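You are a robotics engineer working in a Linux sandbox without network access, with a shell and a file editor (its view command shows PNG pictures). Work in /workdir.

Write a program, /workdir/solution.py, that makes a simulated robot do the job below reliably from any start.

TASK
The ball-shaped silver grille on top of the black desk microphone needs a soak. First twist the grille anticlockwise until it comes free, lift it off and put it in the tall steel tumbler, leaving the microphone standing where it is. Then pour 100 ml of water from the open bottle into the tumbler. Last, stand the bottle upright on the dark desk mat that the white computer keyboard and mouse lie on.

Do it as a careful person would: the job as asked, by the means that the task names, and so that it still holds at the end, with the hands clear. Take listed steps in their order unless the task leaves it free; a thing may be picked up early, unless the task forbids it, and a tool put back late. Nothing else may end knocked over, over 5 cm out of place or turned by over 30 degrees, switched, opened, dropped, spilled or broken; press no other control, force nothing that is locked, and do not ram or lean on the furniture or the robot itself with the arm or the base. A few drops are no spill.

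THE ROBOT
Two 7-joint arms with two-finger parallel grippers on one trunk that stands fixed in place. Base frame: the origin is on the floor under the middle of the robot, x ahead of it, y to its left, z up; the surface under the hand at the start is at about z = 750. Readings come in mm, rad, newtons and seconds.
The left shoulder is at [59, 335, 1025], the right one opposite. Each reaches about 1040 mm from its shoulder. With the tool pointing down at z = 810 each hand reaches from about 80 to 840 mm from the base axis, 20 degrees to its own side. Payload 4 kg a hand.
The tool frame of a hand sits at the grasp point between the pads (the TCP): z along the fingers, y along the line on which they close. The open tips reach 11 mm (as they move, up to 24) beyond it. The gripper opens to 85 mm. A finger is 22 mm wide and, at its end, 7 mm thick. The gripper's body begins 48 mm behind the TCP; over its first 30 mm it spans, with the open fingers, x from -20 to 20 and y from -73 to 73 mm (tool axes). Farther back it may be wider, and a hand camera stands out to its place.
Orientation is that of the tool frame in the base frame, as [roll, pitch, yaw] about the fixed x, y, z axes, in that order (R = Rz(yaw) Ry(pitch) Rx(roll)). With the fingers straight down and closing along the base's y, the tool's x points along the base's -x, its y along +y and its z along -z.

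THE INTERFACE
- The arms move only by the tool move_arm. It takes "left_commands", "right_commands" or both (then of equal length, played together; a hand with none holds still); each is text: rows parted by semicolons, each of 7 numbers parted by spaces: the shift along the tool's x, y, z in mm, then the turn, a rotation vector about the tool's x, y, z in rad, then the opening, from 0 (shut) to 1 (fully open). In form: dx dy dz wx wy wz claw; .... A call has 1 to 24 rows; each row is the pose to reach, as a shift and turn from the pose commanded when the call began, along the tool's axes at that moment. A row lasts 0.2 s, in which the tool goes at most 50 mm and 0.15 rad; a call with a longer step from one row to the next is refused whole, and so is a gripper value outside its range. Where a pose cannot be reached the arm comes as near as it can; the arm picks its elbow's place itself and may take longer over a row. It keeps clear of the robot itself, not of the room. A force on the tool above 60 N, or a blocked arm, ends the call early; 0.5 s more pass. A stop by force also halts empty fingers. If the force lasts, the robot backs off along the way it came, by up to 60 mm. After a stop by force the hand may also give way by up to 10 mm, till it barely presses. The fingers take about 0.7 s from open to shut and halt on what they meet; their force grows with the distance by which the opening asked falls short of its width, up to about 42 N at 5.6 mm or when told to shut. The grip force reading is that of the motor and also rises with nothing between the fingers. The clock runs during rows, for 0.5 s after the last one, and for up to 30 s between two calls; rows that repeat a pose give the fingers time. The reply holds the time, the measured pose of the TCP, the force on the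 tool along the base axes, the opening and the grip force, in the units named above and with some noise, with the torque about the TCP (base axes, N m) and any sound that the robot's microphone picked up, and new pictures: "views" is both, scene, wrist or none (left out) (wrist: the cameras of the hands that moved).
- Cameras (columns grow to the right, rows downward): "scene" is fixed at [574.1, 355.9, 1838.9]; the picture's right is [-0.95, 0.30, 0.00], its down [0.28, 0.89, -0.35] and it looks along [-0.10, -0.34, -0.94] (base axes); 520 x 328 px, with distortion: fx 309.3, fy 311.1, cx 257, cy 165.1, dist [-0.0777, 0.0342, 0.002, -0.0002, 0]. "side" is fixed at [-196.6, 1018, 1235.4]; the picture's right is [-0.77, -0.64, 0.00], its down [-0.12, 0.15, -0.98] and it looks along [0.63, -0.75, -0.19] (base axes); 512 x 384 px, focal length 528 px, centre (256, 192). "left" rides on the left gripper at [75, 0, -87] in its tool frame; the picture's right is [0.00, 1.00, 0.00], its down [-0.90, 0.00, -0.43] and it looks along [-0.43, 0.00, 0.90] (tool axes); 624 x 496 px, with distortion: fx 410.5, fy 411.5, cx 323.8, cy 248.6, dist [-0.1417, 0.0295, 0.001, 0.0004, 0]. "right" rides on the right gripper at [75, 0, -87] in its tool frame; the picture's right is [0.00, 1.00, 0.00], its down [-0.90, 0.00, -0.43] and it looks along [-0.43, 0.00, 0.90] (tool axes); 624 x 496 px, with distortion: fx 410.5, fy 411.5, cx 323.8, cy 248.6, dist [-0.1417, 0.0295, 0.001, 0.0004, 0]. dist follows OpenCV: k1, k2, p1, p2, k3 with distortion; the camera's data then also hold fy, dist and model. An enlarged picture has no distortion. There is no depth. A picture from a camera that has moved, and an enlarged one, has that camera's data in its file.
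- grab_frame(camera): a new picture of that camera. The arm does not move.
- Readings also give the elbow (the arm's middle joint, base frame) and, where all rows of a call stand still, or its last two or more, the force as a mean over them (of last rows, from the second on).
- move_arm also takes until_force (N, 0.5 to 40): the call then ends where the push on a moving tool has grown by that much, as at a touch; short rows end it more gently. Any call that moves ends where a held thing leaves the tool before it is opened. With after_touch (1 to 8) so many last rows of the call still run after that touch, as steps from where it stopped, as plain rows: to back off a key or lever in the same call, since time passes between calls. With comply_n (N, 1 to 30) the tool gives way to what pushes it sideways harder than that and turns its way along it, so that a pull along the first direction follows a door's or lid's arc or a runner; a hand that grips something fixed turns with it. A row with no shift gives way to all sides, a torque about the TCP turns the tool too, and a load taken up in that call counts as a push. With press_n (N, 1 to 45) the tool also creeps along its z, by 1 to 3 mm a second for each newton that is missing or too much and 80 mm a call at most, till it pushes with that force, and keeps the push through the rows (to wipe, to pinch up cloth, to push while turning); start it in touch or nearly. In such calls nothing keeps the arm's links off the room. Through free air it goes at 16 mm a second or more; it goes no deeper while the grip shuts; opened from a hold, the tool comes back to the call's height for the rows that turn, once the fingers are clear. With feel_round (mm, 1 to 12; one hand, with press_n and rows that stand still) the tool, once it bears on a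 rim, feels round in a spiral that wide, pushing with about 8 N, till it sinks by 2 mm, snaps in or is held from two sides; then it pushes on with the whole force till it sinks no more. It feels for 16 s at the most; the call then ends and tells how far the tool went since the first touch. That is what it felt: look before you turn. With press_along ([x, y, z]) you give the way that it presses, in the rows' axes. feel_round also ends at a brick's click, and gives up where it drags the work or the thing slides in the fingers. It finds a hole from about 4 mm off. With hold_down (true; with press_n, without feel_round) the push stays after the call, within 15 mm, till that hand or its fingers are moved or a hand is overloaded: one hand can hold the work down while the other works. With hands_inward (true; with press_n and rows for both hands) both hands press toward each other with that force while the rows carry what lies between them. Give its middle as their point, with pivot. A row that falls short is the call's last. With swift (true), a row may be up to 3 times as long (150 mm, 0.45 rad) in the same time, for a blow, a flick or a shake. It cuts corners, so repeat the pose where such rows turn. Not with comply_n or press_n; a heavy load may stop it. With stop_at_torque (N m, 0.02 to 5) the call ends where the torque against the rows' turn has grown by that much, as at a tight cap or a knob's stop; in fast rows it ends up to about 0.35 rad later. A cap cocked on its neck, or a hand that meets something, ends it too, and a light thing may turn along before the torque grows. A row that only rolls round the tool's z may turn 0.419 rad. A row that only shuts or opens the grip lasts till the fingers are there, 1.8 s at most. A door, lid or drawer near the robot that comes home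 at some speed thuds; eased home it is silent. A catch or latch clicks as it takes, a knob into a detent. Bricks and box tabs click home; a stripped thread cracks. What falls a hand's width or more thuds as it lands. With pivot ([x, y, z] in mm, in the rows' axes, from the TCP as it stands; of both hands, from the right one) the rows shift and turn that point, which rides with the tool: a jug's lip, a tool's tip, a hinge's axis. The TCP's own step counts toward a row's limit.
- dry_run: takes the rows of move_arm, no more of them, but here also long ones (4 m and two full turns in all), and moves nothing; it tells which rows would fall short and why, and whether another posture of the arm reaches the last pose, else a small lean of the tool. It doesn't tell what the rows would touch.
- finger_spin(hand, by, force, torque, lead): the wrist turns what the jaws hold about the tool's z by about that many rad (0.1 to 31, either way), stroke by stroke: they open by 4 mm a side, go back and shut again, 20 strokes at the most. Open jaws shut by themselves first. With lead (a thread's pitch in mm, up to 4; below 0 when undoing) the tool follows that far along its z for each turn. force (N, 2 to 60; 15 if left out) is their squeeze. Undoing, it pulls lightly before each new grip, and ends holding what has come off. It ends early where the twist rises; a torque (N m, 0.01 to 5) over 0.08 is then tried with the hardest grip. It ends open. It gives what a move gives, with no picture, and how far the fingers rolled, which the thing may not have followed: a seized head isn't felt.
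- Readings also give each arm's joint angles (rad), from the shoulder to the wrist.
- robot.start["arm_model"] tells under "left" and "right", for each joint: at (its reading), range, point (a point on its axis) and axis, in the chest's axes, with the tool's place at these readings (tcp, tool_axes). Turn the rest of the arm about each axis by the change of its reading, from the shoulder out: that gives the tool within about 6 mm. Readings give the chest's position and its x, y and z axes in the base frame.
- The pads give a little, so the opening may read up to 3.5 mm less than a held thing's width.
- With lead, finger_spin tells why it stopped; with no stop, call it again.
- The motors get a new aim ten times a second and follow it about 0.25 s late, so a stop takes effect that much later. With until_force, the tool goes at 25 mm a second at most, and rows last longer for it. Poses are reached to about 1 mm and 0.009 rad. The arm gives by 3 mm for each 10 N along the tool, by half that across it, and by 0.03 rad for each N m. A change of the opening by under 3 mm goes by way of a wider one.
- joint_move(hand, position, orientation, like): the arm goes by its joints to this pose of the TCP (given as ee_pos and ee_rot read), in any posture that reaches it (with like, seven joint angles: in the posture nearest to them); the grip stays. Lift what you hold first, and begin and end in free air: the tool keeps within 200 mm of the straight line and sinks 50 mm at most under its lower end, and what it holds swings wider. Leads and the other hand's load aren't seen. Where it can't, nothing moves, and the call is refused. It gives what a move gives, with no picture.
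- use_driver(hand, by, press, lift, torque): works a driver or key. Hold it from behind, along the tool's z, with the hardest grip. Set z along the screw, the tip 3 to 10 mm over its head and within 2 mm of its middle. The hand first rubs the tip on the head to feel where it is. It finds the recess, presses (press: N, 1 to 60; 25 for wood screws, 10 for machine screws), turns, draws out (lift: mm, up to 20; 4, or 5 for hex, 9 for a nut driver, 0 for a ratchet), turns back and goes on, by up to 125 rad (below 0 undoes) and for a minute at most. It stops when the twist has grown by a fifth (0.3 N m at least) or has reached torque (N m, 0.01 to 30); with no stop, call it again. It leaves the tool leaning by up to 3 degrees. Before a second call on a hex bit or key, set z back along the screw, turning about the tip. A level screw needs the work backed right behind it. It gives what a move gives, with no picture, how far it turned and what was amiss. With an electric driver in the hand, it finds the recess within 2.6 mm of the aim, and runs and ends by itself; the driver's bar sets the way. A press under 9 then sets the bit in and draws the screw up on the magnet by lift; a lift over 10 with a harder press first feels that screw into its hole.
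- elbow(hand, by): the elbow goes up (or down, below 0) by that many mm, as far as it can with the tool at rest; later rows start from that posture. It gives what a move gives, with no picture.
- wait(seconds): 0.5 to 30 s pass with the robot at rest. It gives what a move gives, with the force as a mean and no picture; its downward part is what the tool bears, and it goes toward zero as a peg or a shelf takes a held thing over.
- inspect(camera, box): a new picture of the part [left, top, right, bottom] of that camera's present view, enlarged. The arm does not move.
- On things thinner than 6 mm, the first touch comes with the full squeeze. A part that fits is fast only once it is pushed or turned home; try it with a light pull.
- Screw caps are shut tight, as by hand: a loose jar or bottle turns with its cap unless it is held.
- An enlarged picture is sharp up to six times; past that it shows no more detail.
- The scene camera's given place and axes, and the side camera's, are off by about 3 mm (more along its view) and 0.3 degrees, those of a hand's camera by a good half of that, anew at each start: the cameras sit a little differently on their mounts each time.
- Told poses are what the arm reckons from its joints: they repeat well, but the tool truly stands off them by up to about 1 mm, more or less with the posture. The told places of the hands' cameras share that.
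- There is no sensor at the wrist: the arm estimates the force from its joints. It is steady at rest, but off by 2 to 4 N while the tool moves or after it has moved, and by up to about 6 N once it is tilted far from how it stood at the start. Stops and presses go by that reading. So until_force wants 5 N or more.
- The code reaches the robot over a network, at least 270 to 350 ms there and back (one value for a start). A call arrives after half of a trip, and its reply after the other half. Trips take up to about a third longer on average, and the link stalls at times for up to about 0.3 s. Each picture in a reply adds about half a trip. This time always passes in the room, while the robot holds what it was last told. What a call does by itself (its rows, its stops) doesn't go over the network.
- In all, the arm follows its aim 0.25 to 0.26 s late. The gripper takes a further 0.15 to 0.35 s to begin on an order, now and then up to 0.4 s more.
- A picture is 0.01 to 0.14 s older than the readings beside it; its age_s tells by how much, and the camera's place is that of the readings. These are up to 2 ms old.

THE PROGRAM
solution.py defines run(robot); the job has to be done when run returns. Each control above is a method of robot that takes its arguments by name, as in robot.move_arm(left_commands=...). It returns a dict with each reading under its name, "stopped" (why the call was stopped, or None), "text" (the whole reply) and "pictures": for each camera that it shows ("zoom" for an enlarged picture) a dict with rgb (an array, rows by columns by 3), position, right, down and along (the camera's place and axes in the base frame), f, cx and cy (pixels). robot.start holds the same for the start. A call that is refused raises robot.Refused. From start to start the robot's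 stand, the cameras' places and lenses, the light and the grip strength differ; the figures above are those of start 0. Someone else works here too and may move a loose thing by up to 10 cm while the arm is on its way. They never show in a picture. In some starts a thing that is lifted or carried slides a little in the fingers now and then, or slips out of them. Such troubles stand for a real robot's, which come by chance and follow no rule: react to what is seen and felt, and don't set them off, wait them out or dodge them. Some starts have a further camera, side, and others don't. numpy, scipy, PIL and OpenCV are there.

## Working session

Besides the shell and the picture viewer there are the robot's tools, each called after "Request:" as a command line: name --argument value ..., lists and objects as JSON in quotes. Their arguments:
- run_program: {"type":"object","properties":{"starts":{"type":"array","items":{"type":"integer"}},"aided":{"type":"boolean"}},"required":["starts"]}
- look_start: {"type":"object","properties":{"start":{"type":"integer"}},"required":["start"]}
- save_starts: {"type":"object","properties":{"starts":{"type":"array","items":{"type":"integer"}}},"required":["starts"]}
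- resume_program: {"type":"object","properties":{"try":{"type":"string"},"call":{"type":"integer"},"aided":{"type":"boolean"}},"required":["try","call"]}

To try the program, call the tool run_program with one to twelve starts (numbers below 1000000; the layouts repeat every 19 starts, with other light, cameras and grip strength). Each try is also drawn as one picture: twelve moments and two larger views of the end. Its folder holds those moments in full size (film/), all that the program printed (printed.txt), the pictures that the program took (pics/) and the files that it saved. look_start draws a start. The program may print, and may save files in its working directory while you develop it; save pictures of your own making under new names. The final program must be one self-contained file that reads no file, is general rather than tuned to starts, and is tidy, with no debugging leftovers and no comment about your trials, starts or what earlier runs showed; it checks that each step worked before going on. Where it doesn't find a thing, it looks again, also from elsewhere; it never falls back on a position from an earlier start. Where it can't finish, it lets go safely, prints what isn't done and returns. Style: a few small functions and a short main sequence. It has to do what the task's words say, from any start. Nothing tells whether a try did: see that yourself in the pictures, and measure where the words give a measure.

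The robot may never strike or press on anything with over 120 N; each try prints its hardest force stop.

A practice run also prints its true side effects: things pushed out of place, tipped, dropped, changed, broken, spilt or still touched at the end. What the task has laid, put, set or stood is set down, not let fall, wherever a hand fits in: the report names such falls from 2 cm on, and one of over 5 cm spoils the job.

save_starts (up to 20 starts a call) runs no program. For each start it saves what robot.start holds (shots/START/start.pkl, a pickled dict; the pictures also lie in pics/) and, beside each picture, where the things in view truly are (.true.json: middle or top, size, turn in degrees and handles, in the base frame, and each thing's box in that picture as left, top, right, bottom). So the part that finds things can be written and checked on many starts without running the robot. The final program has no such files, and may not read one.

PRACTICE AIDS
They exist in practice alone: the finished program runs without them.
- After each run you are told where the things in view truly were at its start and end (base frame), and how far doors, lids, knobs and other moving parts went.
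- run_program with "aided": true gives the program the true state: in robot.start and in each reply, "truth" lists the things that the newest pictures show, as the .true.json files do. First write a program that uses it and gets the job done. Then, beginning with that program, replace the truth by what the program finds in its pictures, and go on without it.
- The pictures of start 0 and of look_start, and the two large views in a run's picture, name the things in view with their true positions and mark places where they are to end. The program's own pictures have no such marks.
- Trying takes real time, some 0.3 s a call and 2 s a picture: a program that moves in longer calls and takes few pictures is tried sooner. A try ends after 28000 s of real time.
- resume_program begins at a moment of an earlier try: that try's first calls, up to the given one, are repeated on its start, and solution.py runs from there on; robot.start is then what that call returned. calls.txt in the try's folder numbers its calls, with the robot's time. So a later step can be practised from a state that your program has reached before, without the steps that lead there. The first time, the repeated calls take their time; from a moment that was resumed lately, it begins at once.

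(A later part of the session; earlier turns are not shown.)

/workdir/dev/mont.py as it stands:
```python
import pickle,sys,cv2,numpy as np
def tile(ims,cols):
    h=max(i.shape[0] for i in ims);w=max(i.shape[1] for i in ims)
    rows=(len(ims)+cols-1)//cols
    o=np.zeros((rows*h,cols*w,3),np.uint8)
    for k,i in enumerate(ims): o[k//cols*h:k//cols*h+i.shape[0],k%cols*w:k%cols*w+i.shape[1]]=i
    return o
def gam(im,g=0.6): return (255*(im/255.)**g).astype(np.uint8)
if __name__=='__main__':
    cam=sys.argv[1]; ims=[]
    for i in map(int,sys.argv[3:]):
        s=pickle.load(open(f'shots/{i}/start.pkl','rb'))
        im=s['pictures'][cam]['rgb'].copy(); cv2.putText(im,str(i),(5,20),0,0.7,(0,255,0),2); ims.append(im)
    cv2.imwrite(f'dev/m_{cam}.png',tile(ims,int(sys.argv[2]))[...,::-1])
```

View /workdir/dev/m_left.png

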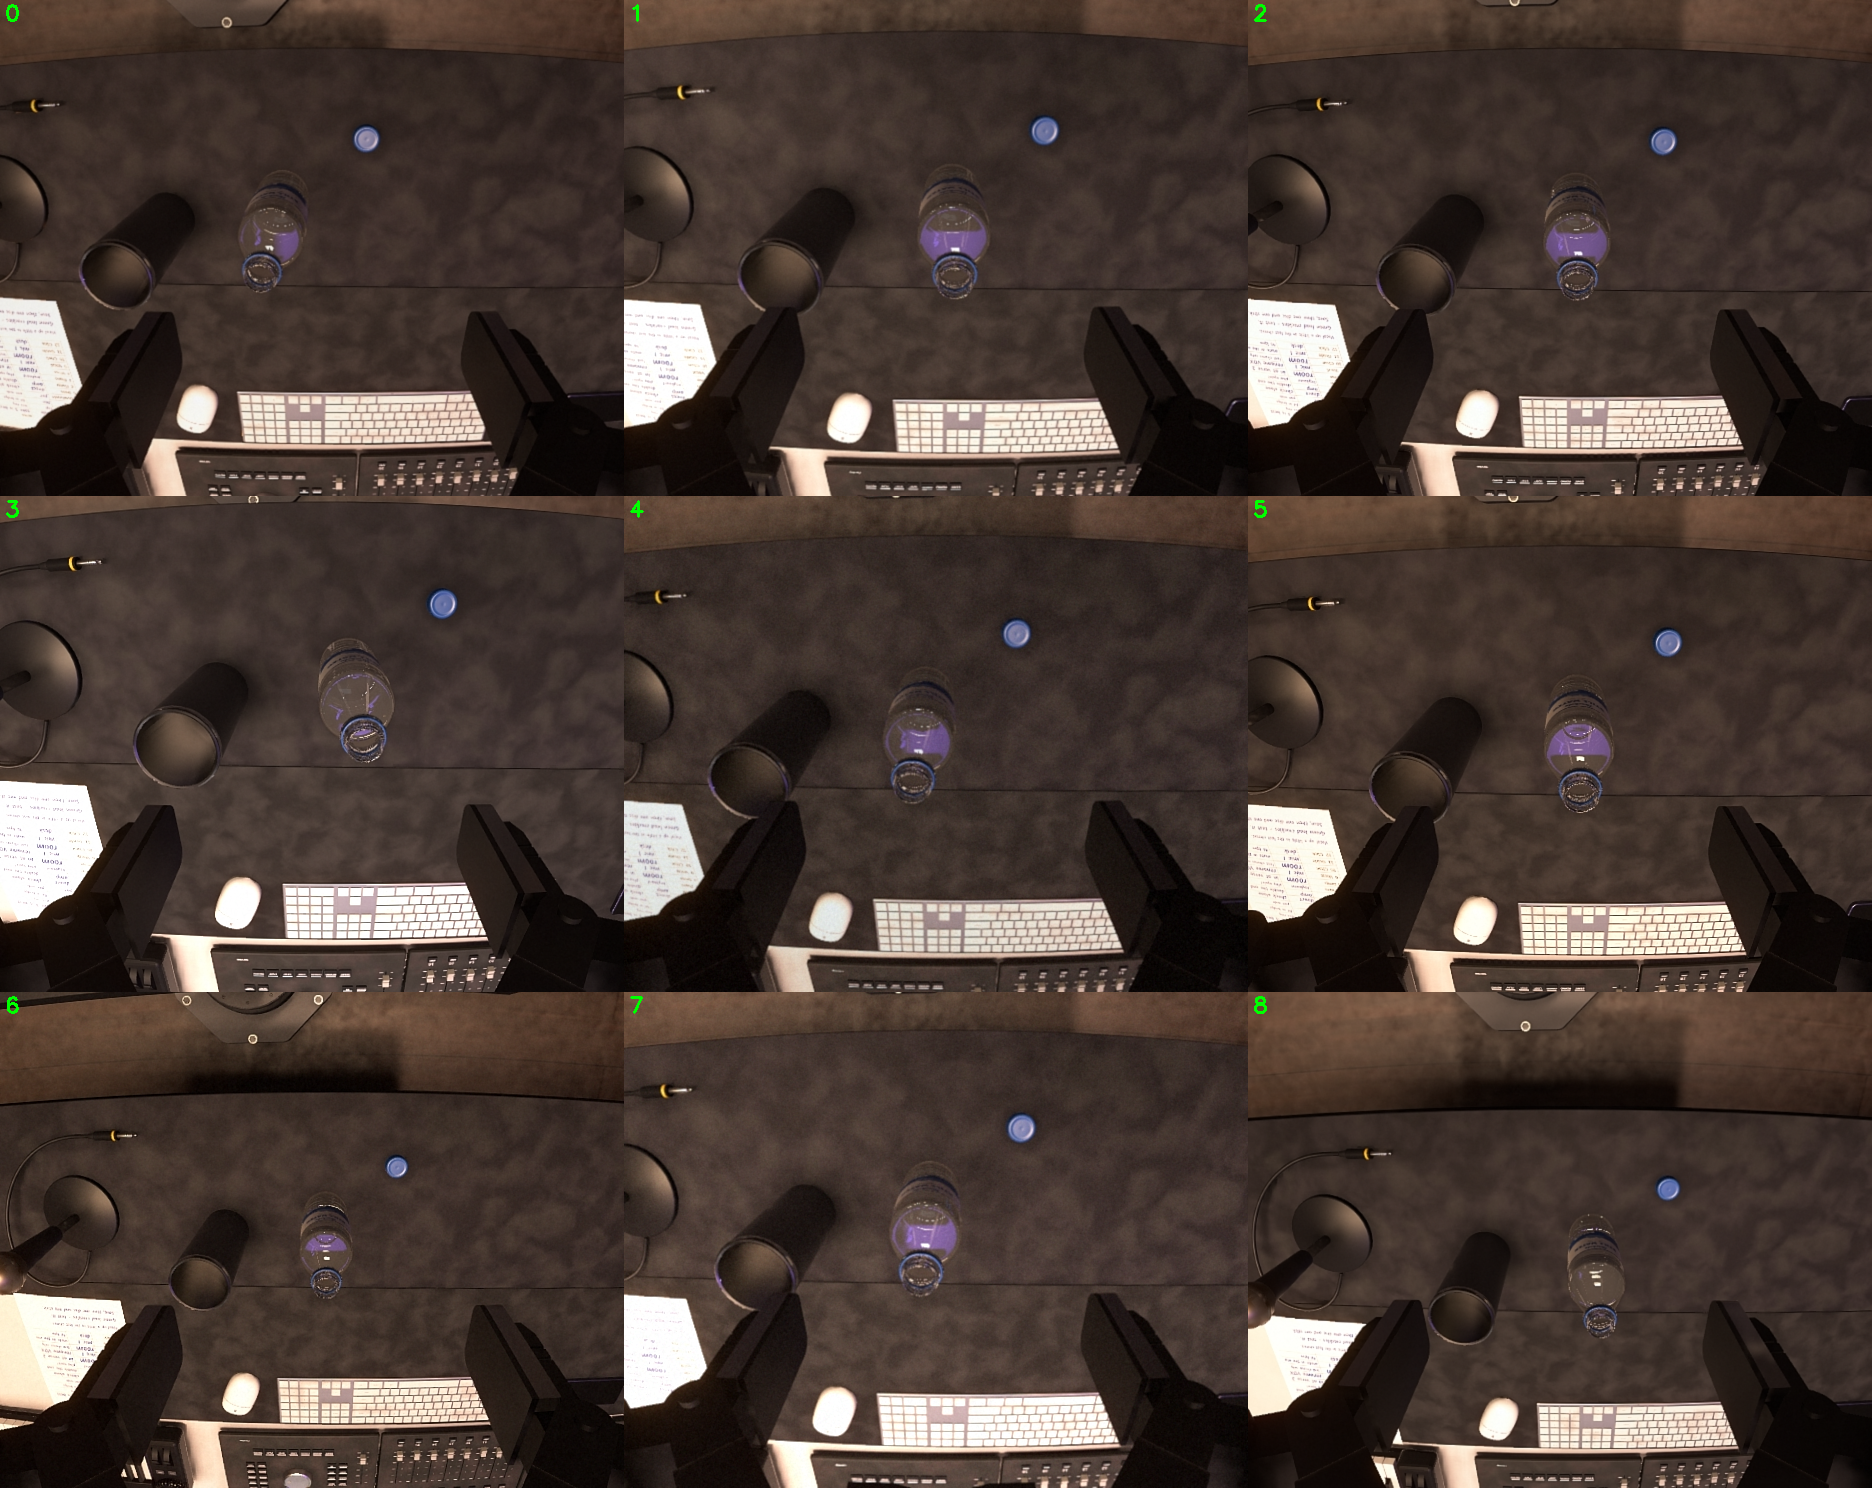

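View /workdir/dev/m_right.png

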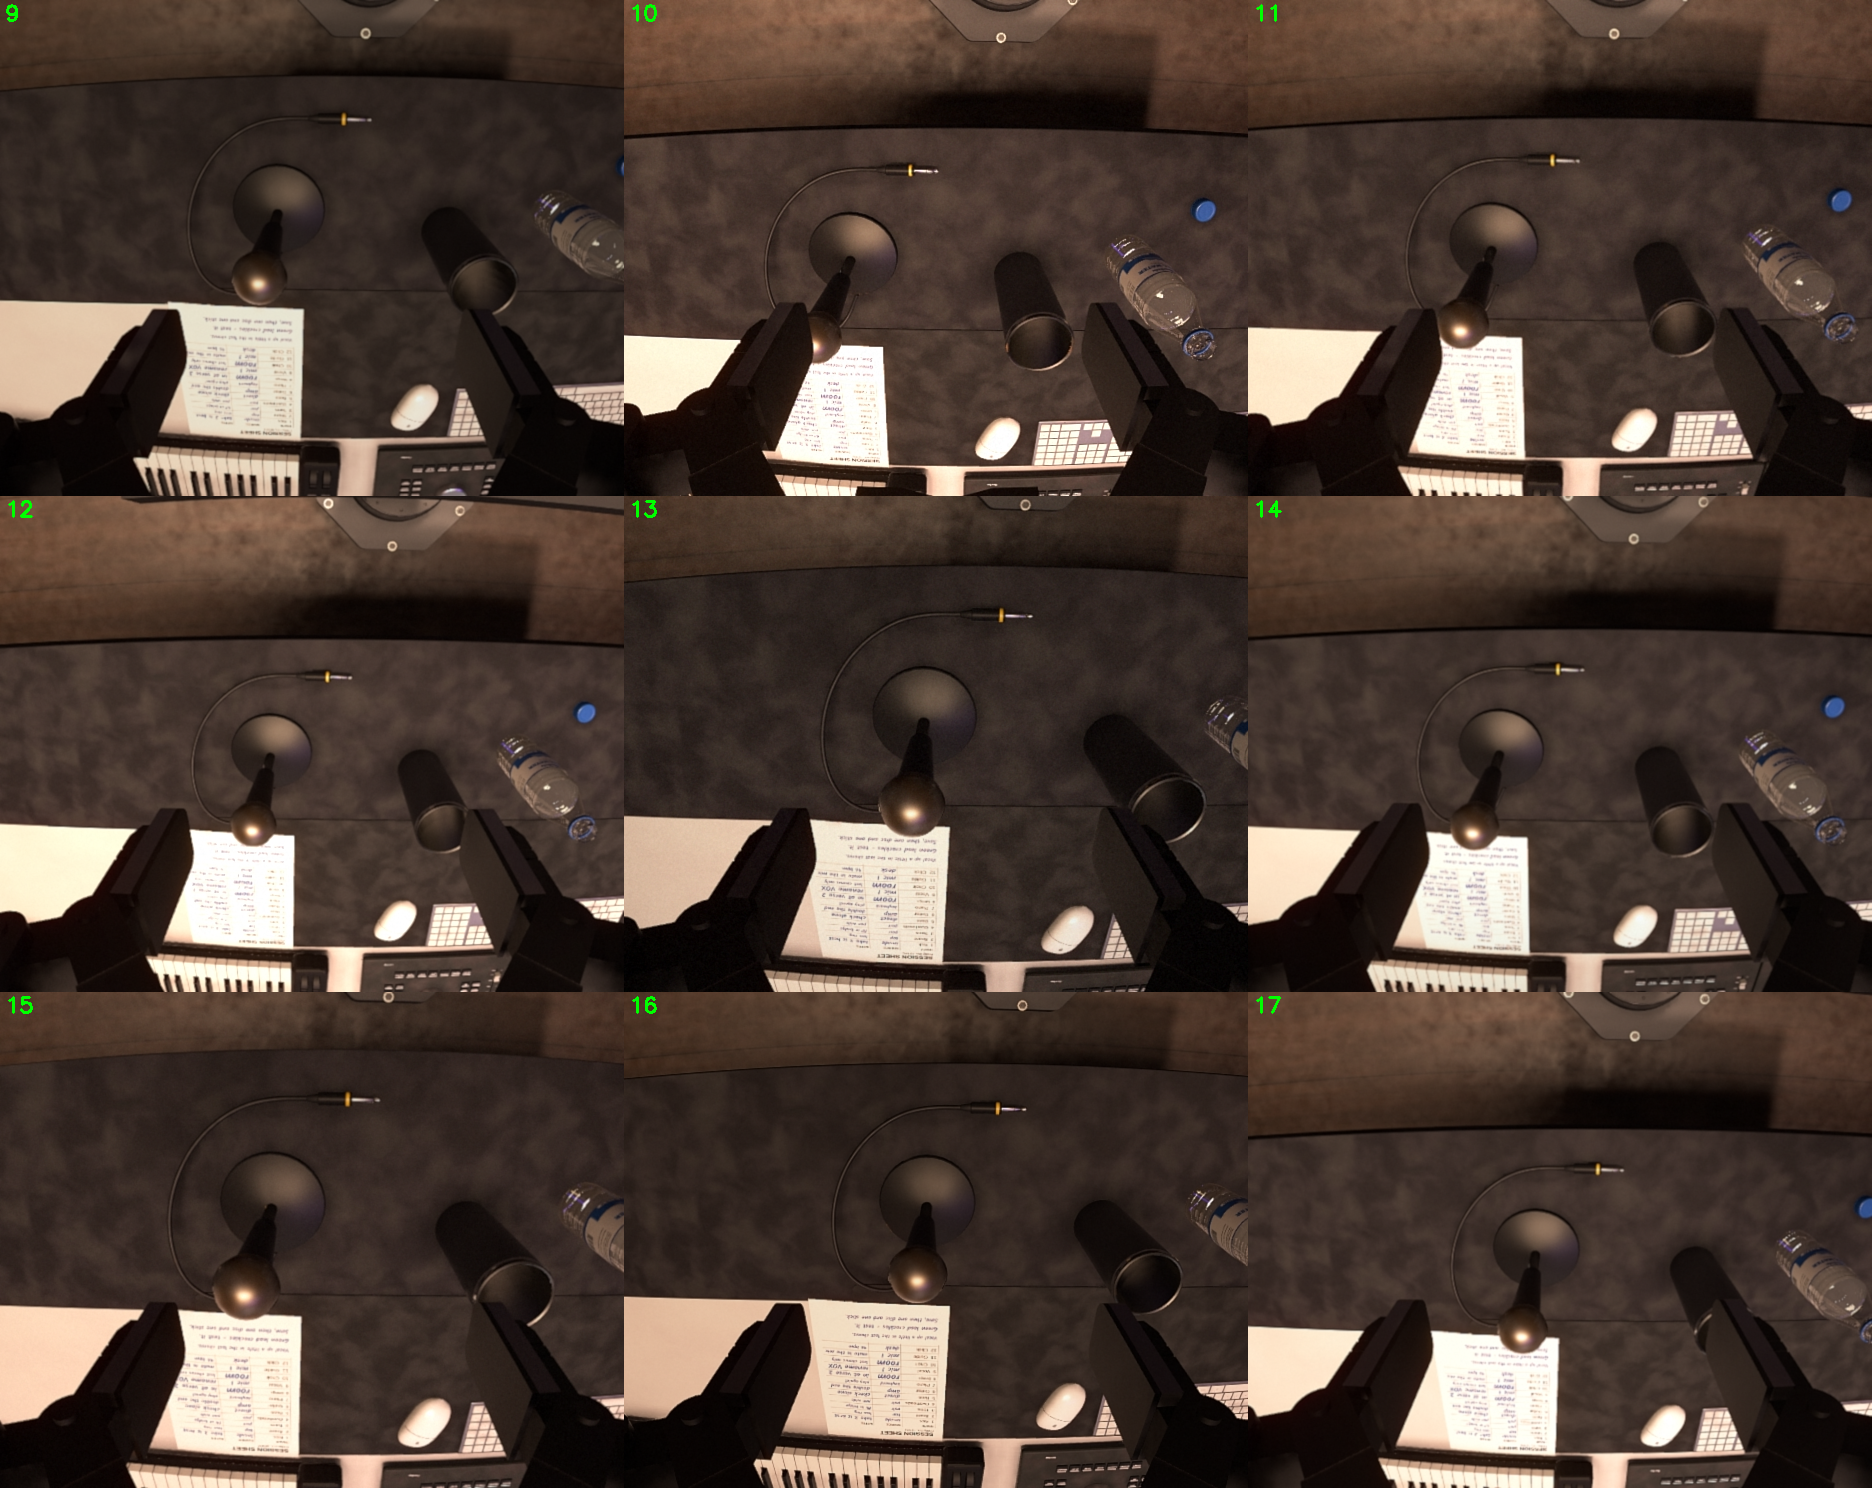

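View /workdir/dev/m_side.png

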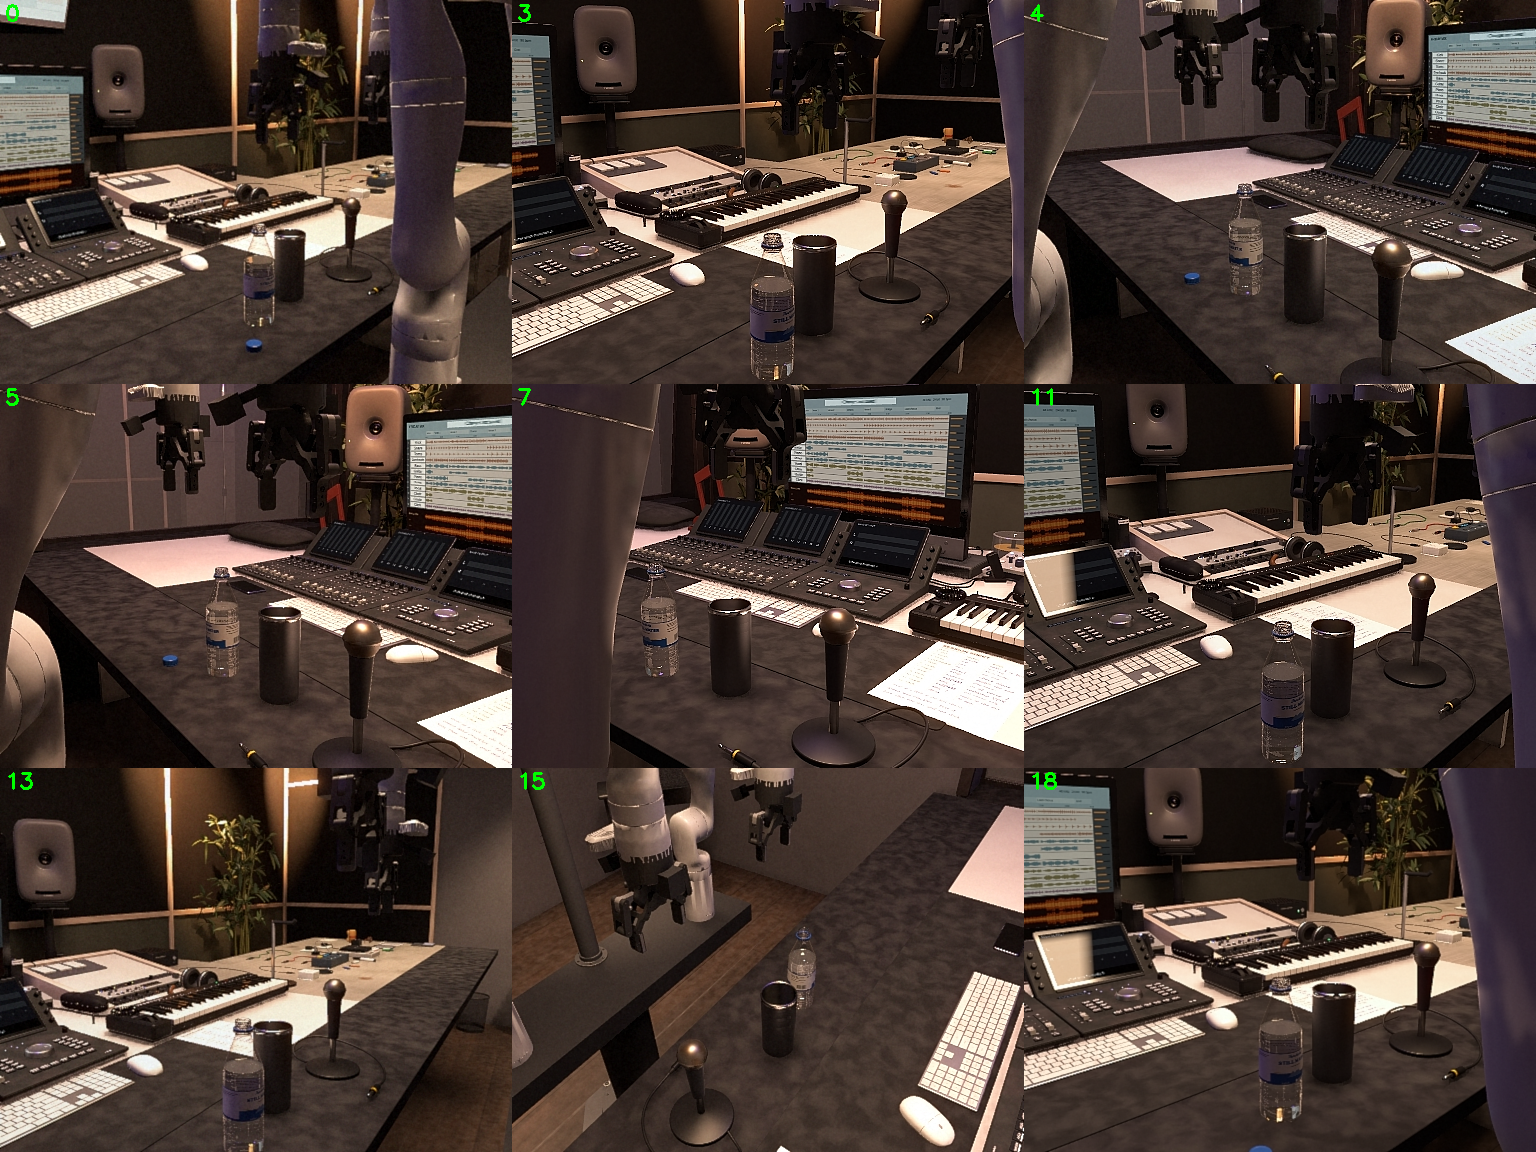

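View /workdir/dev/m_scene.png

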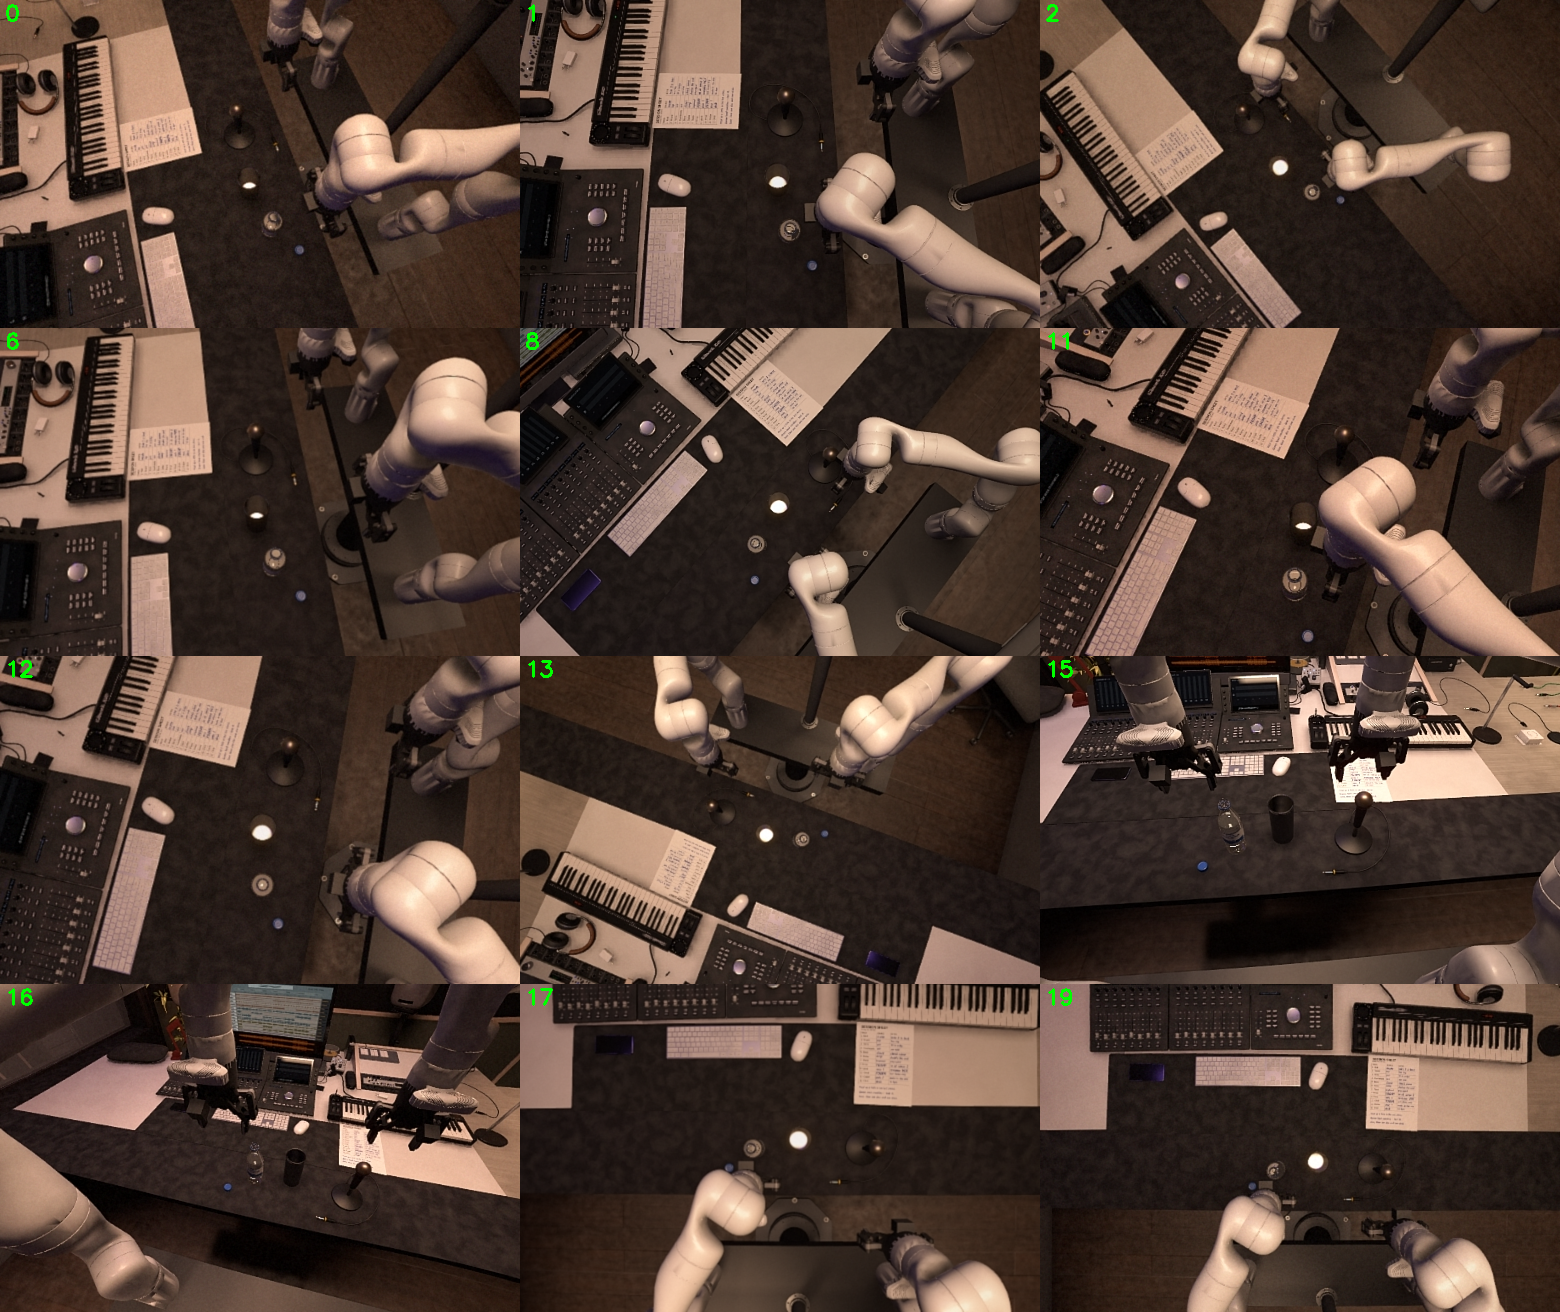

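```bash
cd /workdir; cat > dev/lib.py <<'E'
import pickle
import numpy as np, cv2
from scipy.spatial.transform import Rotation as Rot
np.set_printoptions(precision=3, suppress=True, linewidth=200)
UP=np.array([0,0,1.])
def unit(v): v=np.asarray(v,float); return v/np.linalg.norm(v)
def frame(z,x):
    z=unit(z); x=unit(np.asarray(x,float)-np.dot(x,z)*z); return np.column_stack([x,np.cross(z,x),z])
def heading(deg): return np.array([np.cos(np.radians(deg)),np.sin(np.radians(deg)),0.])
def aimed(yaw,dip=0.):
    d=np.radians(dip); h=heading(yaw)
    return frame(h*np.cos(d)-UP*np.sin(d), UP*np.cos(d)+h*np.sin(d))
LOG=[]
class Arm:
    def __init__(s,robot,side):
        s.robot=robot; s.side=side; s.take(robot.start); s.claw=1. if s.opening>80 else 0.
    def take(s,r):
        s.r=r; s.p=np.array(r[s.side+'_ee_pos'],float); s.R=Rot.from_euler('xyz',r[s.side+'_ee_rot']).as_matrix()
        s.opening=r[s.side+'_opening']; s.F=np.array(r[s.side+'_wrist_force']); s.T=np.array(r[s.side+'_ft_torque']); s.q=np.array(r[s.side+'_joint angles'])
        return r
    def show(s,tag=''):
        print(tag,s.side,'t',s.r['t'],'p',s.p,'z',s.R[:,2],'F',s.F,'T',s.T,'open',s.opening,s.r[s.side+'_grasp_force'],'q',s.q,'elb',s.r[s.side+'_elbow'],'STOP' if s.r['stopped'] else '',s.r['stopped'] or '', s.r.get('sound',''))
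    def rows(s,poses,**kw):
        txt=';'.join(' '.join('%.4f'%v for v in [*(s.R.T@(p-s.p)),*Rot.from_matrix(s.R.T@R).as_rotvec(),s.claw]) for p,R in poses)
        return s.take(s.robot.move_arm(**{s.side+'_commands':txt},**kw))
    def move(s,p=None,R=None,step=35.,turn=.12,**kw):
        p=s.p if p is None else np.asarray(p,float); R=s.R if R is None else R
        while True:
            w=Rot.from_matrix(s.R.T@R).as_rotvec()
            n=max(1,int(np.ceil(max(np.linalg.norm(p-s.p)/step,np.linalg.norm(w)/turn))))
            r=s.rows([(s.p+(p-s.p)*k/n,s.R@Rot.from_rotvec(w*k/n).as_matrix()) for k in range(1,min(n,24)+1)],**kw)
            if n<=24 or r['stopped']: return r
    def grip(s,claw,**kw):
        s.claw=claw; return s.rows([(s.p,s.R)],**kw)
    def wait(s,t): return s.take(s.robot.wait(seconds=t))
def keep(tag,r):
    LOG.append((tag,r)); pickle.dump(LOG,open('log.pkl','wb')); return r
def truth(r): return {t['name']:t for t in r.get('truth',[])}
def project(c,P):
    P=np.asarray(P,float)-c['position']; z=P@c['along']; x=P@c['right']/z; y=P@c['down']/z
    k1,k2,p1,p2,k3=c.get('dist',np.zeros(5)); r2=x*x+y*y; g=1+r2*(k1+r2*(k2+r2*k3))
    return np.stack([c['cx']+c['f']*(x*g+2*p1*x*y+p2*(r2+2*x*x)),c['cy']+c.get('fy',c['f'])*(y*g+p1*(r2+2*y*y)+2*p2*x*y)],-1)
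E
cat > dev/e1.py <<'E'
def run(robot):
    L,R=Arm(robot,'left'),Arm(robot,'right')
    T=truth(robot.start); print(robot.start['truth'])
    mic=np.array(T['desk microphone']['centre']); bot=np.array(T['water bottle']['centre']); tum=np.array(T['steel tumbler']['centre'])
    for t in (.5,.5,.5,2,2,2,5,5): L.wait(t); L.show('wait%g'%t)
    print(L.r['text'])
    L.move([400,420,1150],aimed(-90,90)); L.show()
    L.move([400,420,1150],aimed(-50,90)); L.show()
    Rb=aimed(-50,10)
    L.move(bot-Rb[:,2]*130+UP*100,Rb); L.show()
    L.move(bot-Rb[:,2]*130+UP*20,aimed(-50,0)); L.show()
    for t in (.5,.5,.5,2,2,2,5,5): L.wait(t); L.show('wait%g'%t)
    r=keep('bot',robot.grab_frame(camera='left')); print(r['text'])
    c=r['pictures']['left']; u,v=project(c,bot+UP*60)
    r=keep('botz',robot.inspect(camera='left',box=[int(u-110),max(0,int(v-90)),int(u+110),int(v+90)])); print(r['text'])
    R.move([380,-400,1150],aimed(90,90)); R.show()
    R.move([380,-400,1150],aimed(50,90)); R.show()
    Rm=aimed(50,0)
    R.move(mic-Rm[:,2]*130+UP*150,Rm); R.show()
    R.move(mic-Rm[:,2]*130+UP*50,Rm); R.show()
    r=keep('mic',robot.grab_frame(camera='right'))
    c=r['pictures']['right']; u,v=project(c,mic+UP*80)
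    r=keep('micz',robot.inspect(camera='right',box=[int(u-110),max(0,int(v-90)),int(u+110),int(v+90)]))
    keep('side',robot.grab_frame(camera='side'))
E
cat dev/lib.py dev/e1.py > solution.py
```

```text
(no output)
```

Request:
run_program --starts '[0]' --aided true

```text
start 0: the program ran to its end; ended at 78 s after 29 calls; force stops 0; side effects: none; picture: runs/002_start0/film.png
truly, at the start (base frame, mm): desk microphone middle [470.0, -180.0, 840.0], turned -90.0 degrees; water bottle middle [470.0, 200.0, 856.0], turned -90.0 degrees; steel tumbler middle [500.0, 50.0, 830.0], turned -90.0 degrees; desk mat middle [766.0, 305.0, 751.0], turned -91.0 degrees; microphone grille middle [470.0, -180.0, 939.0], turned -90.0 degrees; lid middle [400.0, 300.0, 756.0], turned -90.0 degrees; microphone plug middle [350.0, -100.0, 759.0], turned 0.0 degrees; microphone lead middle [473.0, -241.0, 768.0]
truly, at the end (base frame, mm): desk microphone middle [470.0, -180.0, 840.0], turned -90.0 degrees; water bottle middle [470.0, 200.0, 856.0], turned -90.0 degrees; steel tumbler middle [500.0, 50.0, 830.0], turned -90.0 degrees; desk mat middle [766.0, 305.0, 751.0], turned -91.0 degrees; microphone grille middle [470.0, -180.0, 939.0], turned -90.0 degrees; lid middle [400.0, 300.0, 756.0], turned -90.0 degrees; microphone lead middle [473.0, -241.0, 768.0]; microphone plug middle [350.0, -100.0, 759.0], turned 0.0 degrees; session sheet middle [774.0, -262.0, 753.0], its own corners [[630.0, -151.0, 753.0], [621.0, -360.0, 750.0], [918.0, -374.0, 750.0], [927.0, -164.0, 753.0]], 100% lying open; menu key middle [809.0, 293.0, 759.0], slid to -0.0 (shut 0.0, open 2.0); right alt key middle [810.0, 321.0, 759.0], slid to -0.0 (shut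 0.0, open 2.0); right ctrl key middle [809.0, 266.0, 759.0], slid to -0.0 (shut 0.0, open 2.0); arrow left key middle [809.0, 239.0, 759.0], slid to -0.0 (shut 0.0, open 2.0)
truly, parts that move: menu key slides from 0 (shut) to 2 (open) mm: -0 at the start, -0 to -0 on the way, -0 at the end; right alt key slides from 0 (shut) to 2 (open) mm: -0 at the start, -0 to -0 on the way, -0 at the end; right ctrl key slides from 0 (shut) to 2 (open) mm: -0 at the start, -0 to -0 on the way, -0 at the end; arrow left key slides from 0 (shut) to 2 (open) mm: -0 at the start, -0 to -0 on the way, -0 at the end
.1, 1020.8]   
wait0.5 left t 37.0 p [387.7 298.7 898.8] z [ 0.645 -0.765 -0.005] F [-1.   1.5  0.5] T [-0.26  0.13  0.26] open 85.1 0.1 q [-1.724  1.588 -0.892  2.417 -0.883  0.414  3.021] elb [-12.0, 744.9, 1023.0]   
wait0.5 left t 38.3 p [387.7 298.7 898.8] z [ 0.645 -0.765 -0.005] F [-1.3  1.6  0.1] T [-0.3   0.13  0.24] open 85.1 0.1 q [-1.724  1.588 -0.892  2.417 -0.883  0.414  3.021] elb [-12.0, 744.9, 1023.0]   
wait0.5 left t 39.6 p [387.7 298.7 898.8] z [ 0.644 -0.765 -0.005] F [-1.3  1.6  0. ] T [-0.34  0.12  0.24] open 85.1 0.1 q [-1.724  1.588 -0.892  2.417 -0.883  0.414  3.021] elb [-12.0, 744.9, 1023.0]   
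wait2 left t 42.5 p [387.6 298.7 898.8] z [ 0.643 -0.766 -0.005] F [-2.2  1.2  0.3] T [-0.32  0.15  0.32] open 85.1 0.0 q [-1.724  1.588 -0.892  2.417 -0.883  0.414  3.021] elb [-12.0, 744.9, 1023.0]   
wait2 left t 45.3 p [387.6 298.7 898.8] z [ 0.645 -0.765 -0.006] F [-2.6  1.3  0.2] T [-0.35  0.09  0.35] open 85.1 0.0 q [-1.724  1.588 -0.892  2.417 -0.883  0.414  3.021] elb [-12.0, 744.9, 1023.0]   
wait2 left t 48.2 p [387.7 298.7 898.8] z [ 0.645 -0.765 -0.006] F [-2.5  1.6  0.2] T [-0.34  0.09  0.32] open 85.1 0.0 q [-1.724  1.588 -0.892  2.417 -0.883  0.414  3.021] elb [-12.0, 744.9, 1023.0]   
wait5 left t 54.0 p [387.7 298.7 898.8] z [ 0.644 -0.765 -0.006] F [-2.3  1.2  0.5] T [-0.27  0.16  0.3 ] open 85.1 0.0 q [-1.724  1.588 -0.892  2.417 -0.883  0.414  3.021] elb [-12.0, 744.9, 1023.0]   
wait5 left t 59.9 p [387.7 298.7 898.8] z [ 0.645 -0.765 -0.006] F [-1.9  1.2  0.1] T [-0.33  0.07  0.29] open 85.1 0.1 q [-1.724  1.588 -0.892  2.417 -0.883  0.414  3.021] elb [-12.0, 744.9, 1023.0]   
taken
2.67 times; it has an f, cx and cy of its own
 right t 64.7 p [ 379.5 -400.7 1149.9] z [-0.006 -0.004 -1.   ] F [0.7 0.6 0.5] T [-0.24  0.25  0.12] open 85.1 0.1 q [ 0.141  0.028  0.375  1.501 -0.005  1.62   1.801] elb [74.1, -334.0, 1444.9]   
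 right t 66.7 p [ 380.1 -399.4 1150.4] z [ 0.003  0.001 -1.   ] F [ 2.6 -2.6  0.3] T [ 0.44  0.42 -0.12] open 85.1 0.1 q [ 0.145  0.023  0.377  1.504 -0.009  1.614  1.103] elb [72.2, -334.0, 1445.0]   
 right t 74.8 p [ 386.9 -287.7 1000.6] z [ 0.635  0.766 -0.099] F [-2.7 -3.1  5.9] T [-0.68  0.72  0.19] open 85.1 0.0 q [-1.782  1.618 -1.58   2.532  0.871  0.192  0.728] elb [-39.1, -739.1, 1011.0]   
 right t 76.4 p [ 386.3 -279.9  889.7] z [0.646 0.763 0.002] F [-0.8 -2.5  4.9] T [-0.66  0.58  0.35] open 85.1 0.1 q [-1.922  2.068 -1.225  2.442  1.063  0.354  1.051] elb [-77.0, -677.0, 829.0]
```

```bash
cd /workdir; ls -R runs/002_start0; head -40 runs/002_start0/printed.txt | cut -c1-1800; cat runs/002_start0/calls.txt | head -20 | cut -c1-200; python3 - <<'E'
import pickle,cv2,sys
sys.path.insert(0,'dev')
from mont import *
L=pickle.load(open('runs/002_start0/log.pkl','rb'))
ims=[]
for t,r in L:
    for k,c in r['pictures'].items():
        print(t,k,{a:(b if a!='rgb' else b.shape) for a,b in c.items()}); ims.append(gam(c['rgb']))
cv2.imwrite('dev/v.png',tile(ims,3)[...,::-1])
E
```

```text
runs/002_start0:
calls.txt
film
film.png
log.pkl
pics
printed.txt
solution.py

runs/002_start0/film:
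00_0s.png
01_7s.png
02_12s.png
03_24s.png
04_30s.png
05_36s.png
06_43s.png
07_48s.png
08_54s.png
09_67s.png
10_75s.png
11_78s.png

runs/002_start0/pics:
000_left.json
000_left.png
000_right.json
000_right.png
000_scene.json
000_scene.png
000_side.json
000_side.png
031_left.json
031_left.png
032_zoom.json
032_zoom.png
039_right.json
039_right.png
040_zoom.json
040_zoom.png
041_side.json
041_side.png
[{'name': 'desk microphone', 'centre': [470.0, -180.0, 840.0], 'size': [124.0, 124.0, 180.0], 'yaw': -90.0, 'tilt': 0, 'foot_top_z': [750.0, 930.0]}, {'name': 'water bottle', 'centre': [470.0, 200.0, 856.0], 'size': [64.0, 64.0, 213.0], 'yaw': -90.0, 'tilt': 0, 'foot_top_z': [750.0, 963.0]}, {'name': 'steel tumbler', 'centre': [500.0, 50.0, 830.0], 'size': [74.0, 72.0, 160.0], 'yaw': -90.0, 'tilt': 0, 'foot_top_z': [750.0, 910.0]}, {'name': 'desk mat', 'centre': [766.0, 305.0, 751.0], 'size': [1200.0, 326.0, 3.0], 'yaw': -91.0, 'tilt': 0, 'foot_top_z': [750.0, 753.0]}, {'name': 'microphone grille', 'centre': [470.0, -180.0, 939.0], 'size': [51.0, 51.0, 45.0], 'yaw': -90.0, 'tilt': 0, 'foot_top_z': [916.0, 961.0]}, {'name': 'lid', 'centre': [400.0, 300.0, 756.0], 'size': [32.0, 32.0, 13.0], 'yaw': -90.0, 'tilt': 0, 'foot_top_z': [750.0, 763.0]}, {'name': 'microphone plug', 'centre': [350.0, -100.0, 759.0], 'size': [14.0, 14.0, 78.0], 'yaw': 0.0, 'tilt': 94, 'foot_top_z': [749.0, 769.0]}, {'name': 'microphone lead', 'centre': [473.0, -241.0, 768.0], 'corners': [[586.0, -211.0, 764.0], [350.0, -138.0, 756.0], [369.0, -231.0, 761.0], [565.0, -280.0, 785.0]], 'top_z': 785.0}]
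wait0.5 left t 1.2 p [ 387.4  248.3 1154.2] z [ 0.002  0.004 -1.   ] F [0.7 0.2 0.2] T [0.   0.12 0.01] open 85.1 0.0 q [-0.166  0.075 -0.449  1.443  0.035  1.63   2.862] elb [87.0, 341.1, 1444.8]   
wait0.5 left t 2.6 p [ 387.4  248.3 1154.2] z [ 0.002  0.004 -1.   ] F [1.  0.2 0.2] T [-0.02  0.15  0.01] open 85.1 0.0 q [-0.166  0.075 -0.449  1.443  0.035  1.63   2.862] elb [87.0, 341.1, 1444.8]   
wait0.5 left t 3.9 p [ 387.4  248.3 1154.2] z [ 0.002  0.004 -1.   ] F [0.5 0.  0.5] T [0.02 0.08 0.01] open 85.1 0.0 q [-0.166  0.075 -0.449  1.443  0.035  1.63   2.862] elb [87.0, 341.1, 1444.8]   
wait2 left t 6.8 p [ 387.4  248.3 1154.2] z [ 0.002  0.004 -1.   ] F [0.7 0.6 0.6] T [-0.04  0.09  0.04] open 85.1 0.1 q [-0.166  0.075 -0.449  1.443  0.035  1.63   2.862] elb [87.0, 341.1, 1444.8]   
wait2 left t 9.6 p [ 387.4  248.3 1154.2] z [ 0.002  0.004 -1.   ] F [0.7 0.6 0.6] T [-0.05  0.14 -0.01] open 85.1 0.1 q [-0.166  0.075 -0.449  1.443  0.035  1.63   2.862] elb [87.0, 341.1, 1444.8]   
wait2 left t 12.5 p [ 387.4  248.3 1154.2] z [ 0.002  0.004 -1.   ] F [0.5 0.6 1. ] T [-0.03  0.12  0.03] open 85.1 0.1 q [-0.166  0.075 -0.449  1.443  0.035  1.63   2.862] elb [87.0, 341.1, 1444.8]   
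wait5 left t 18.4 p [ 387.4  248.3 1154.2] z [ 0.002  0.004 -1.   ] F [0.1 1.  0.3] T [-0.08  0.03  0.01] open 85.1 0.1 q [-0.166  0.075 -0.449  1.443  0.035  1.63   2.862] elb [87.0, 341.1, 1444.8]   
wait5 left t 24.2 p [ 387.4  248.3 1154.2] z [ 0.002  0.004 -1.   ] F [0.8 0.8 0.5] T [-0.04  0.14  0.05] open 85.1 0.1 q [-0.166  0.075 -0.449  1.443  0.035  1.63   2.862] elb [87.0, 341.1, 1444.8]   
t: 24.2
left_ee_pos: [387.4, 248.3, 1154.2]
left_ee_rot: [3.138, 0.002, 3.14]
left_wrist_force: [0.8, 0.8, 0.5]
left_mean force: [0.32, 0.78, 0.35]
left_ft_torque: [-0.04, 0.14, 0.05]
left_opening: 85.1
left_grasp_force: 0.1
left_joint angles: [-0.166, 0.075, -0.449, 1.443, 0.035, 1.63, 2.862]
left_elbow: [87.0, 341.1, 1444.8]
right_ee_pos: [359.3, -111.6, 1172.9]
right_ee_rot: [-3.142, 0.0, -3.141]
right_wrist_force: [1.3, 0.3, 1.3]
right_mean force: [1.45, -0.36, 1.34]
right_ft_torque: [-0.03, 0.22, 0.1]
right_opening: 85.1
right_grasp_force: 0.0
right_joint angles: [0.6, 0.141, -0.031, 1.299, 0.005, 1.702, 2.51]
right_elbow: [112.2, -301.1, 1441.2]
chest position: [-0.2, -0.1, 1024.8]
chest axes: [[1.0, 0.0, 0.0], [0.0, 1.0, 0.0], [0.0, 0.0, 1.0]]
 left t 27.8 p [ 400.1  420.6 1149.5] z [-0.002 -0.002 -1.   ] F [ 0.2 -0.4  0.2] T [0.13 0.05 0.15] open 85.1 0.0 q [-0.386  0.096 -0.138  1.426  0.012  1.621  1.819] elb [94.9, 350.0, 1444.2]   
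 left t 29.9 p [ 400.2  419.8 1150.3] z [-0.004 -0.001 -1.   ] F [-0.3  0.9  0. ] T [-0.12  0.03  0.08] open 85.1 0.1 q [-0.34   0.094 -0.089  1.426  0.009  1.625  1.126] elb [95.0, 348.0, 1443.9]   
 left t 34.0 p [388.  297.9 978. ] z [ 0.633 -0.756 -0.168] F [-1.2  0.1  1.1] T [-0.12  0.1   0.38] open 85.1 0.1 q [-1.627  0.997 -0.923  2.515 -1.237  0.668  3.009] elb [32.9, 678.9, 1257.9]   
 left t 35.6 p [387.6 298.6 898.7] z [ 0.644 -0.765 -0.003] F [-0.9  2.   1.1] T [-0.13  0.15  0.2 ] open 85.1 0.1 q [-1.726  1.592 -0.892  2.417 -0.881  0.412  3.023] elb [-13.0, 745.1, 1020.8]   
wait0.5 left t 37.0 p [387.7 298.7 898.8] z [ 0.645 -0.765 -0.005] F [-1.   1.5  0.5] T [-0.26  0.13  0.26] open 85.1 0.1 q [-1.724  1.588 -0.892  2.417 -0.883  0.414  3.021] elb [-12.0, 744.9, 1023.0]   
wait0.5 left t 38.3 p [387.7 298.7 898.8] z [ 0.645 -0.765 -0.005] F [-1.3  1.6  0.1] T [-0.3   0.13  0.24] open 85.1 0.1 q [-1.724  1.588 -0.892  2.417 -0.883  0.414  3.021] elb [-12.0, 744.9, 1023.0]   
wait0.5 left t 39.6 p [387.7 298.7 898.8] z [ 0.644 -0.765 -0.005] F [-1.3  1.6  0. ] T [-0.34  0.12  0.24] open 85.1 0.1 q [-1.724  1.588 -0.892  2.417 -0.883  0.414  3.021] elb [-12.0, 744.9, 1023.0]   
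wait2 left t 42.5 p [387.6 298.7 898.8] z [ 0.643 -0.766 -0.005] F [-2.2  1.2  0.3] T [-0.32  0.15  0.32] open 85.1 0.0 q [-1.724  1.588 -0.892  2.417 -0.883  0.414  3.021] elb [-12.0, 744.9, 1023.0]   
wait2 left t 45.3 p [387.6 298.7 898.8] z [ 0.645 -0.765 -0.006] F [-2.6  1.3  0.2] T [-0.35  0.09  0.35] open 85.1 0.0 q [-1.724  1.588 -0.892  2.417 -0.883  0.414  3.021] elb [-12.0, 744.9, 1023.0]   
wait2 left t 48.2 p [387.7 298.7 898.8] z [ 0.645 -0.765 -0.006] F [-2.5  1.6  0.2] T [-0.34  0.09  0.32] open 85.1 0.0 q [-1.724  1.588 -0.892  2.417 -0.883  0.414  3.021] elb [-12.0, 744.9, 1023.0]   
1 1.2 s wait
2 2.6 s wait
3 3.9 s wait
4 6.8 s wait
5 9.6 s wait
6 12.5 s wait
7 18.4 s wait
8 24.2 s wait
9 27.8 s move_arm
10 29.9 s move_arm
11 34.0 s move_arm
12 35.6 s move_arm
13 37.0 s wait
14 38.3 s wait
15 39.6 s wait
16 42.5 s wait
17 45.3 s wait
18 48.2 s wait
19 54.0 s wait
20 59.9 s wait
bot left {'position': array([331.9, 365.2, 973.9]), 'right': array([-0.7647, -0.6443, -0.0018]), 'down': array([-0.2795,  0.3342, -0.9002]), 'along': array([ 0.5806, -0.6879, -0.4357]), 'f': 410.5, 'cx': 323.8, 'cy': 248.6, 'fy': 411.5, 'dist': array([-0.1417,  0.0295,  0.001 ,  0.0004,  0.    ]), 'model': 'radial', 'age_s': 0.1, 'rgb': (496, 624, 3)}
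botz zoom {'position': array([331.9, 365.2, 973.9]), 'right': array([-0.7647, -0.6443, -0.0018]), 'down': array([-0.2795,  0.3342, -0.9002]), 'along': array([ 0.5806, -0.6879, -0.4357]), 'f': 1096.5, 'cx': 308.7, 'cy': 465.9, 'age_s': 0.109, 'rgb': (497, 624, 3)}
mic right {'position': array([ 329.7, -347.1,  965.2]), 'right': array([ 0.765 , -0.644 , -0.0039]), 'down': array([-0.2818, -0.3292, -0.9012]), 'along': array([ 0.5791,  0.6906, -0.4334]), 'f': 410.5, 'cx': 323.8, 'cy': 248.6, 'fy': 411.5, 'dist': array([-0.1417,  0.0295,  0.001 ,  0.0004,  0.    ]), 'model': 'radial', 'age_s': 0.1, 'rgb': (496, 624, 3)}
micz zoom {'position': array([ 329.7, -347.1,  965.4]), 'right': array([ 0.765 , -0.644 , -0.0039]), 'down': array([-0.2821, -0.3295, -0.901 ]), 'along': array([ 0.579 ,  0.6904, -0.4338]), 'f': 1082.5, 'cx': 314.3, 'cy': 527.0, 'age_s': 0.105, 'rgb': (497, 624, 3)}
side side {'position': array([-196.6, 1018. , 1235.4]), 'right': array([-0.7687, -0.6396,  0.    ]), 'down': array([-0.1247,  0.1498, -0.9808]), 'along': array([ 0.6274, -0.7539, -0.1949]), 'f': 527.5, 'cx': 256.0, 'cy': 192.0, 'age_s': 0.105, 'rgb': (384, 512, 3)}
```

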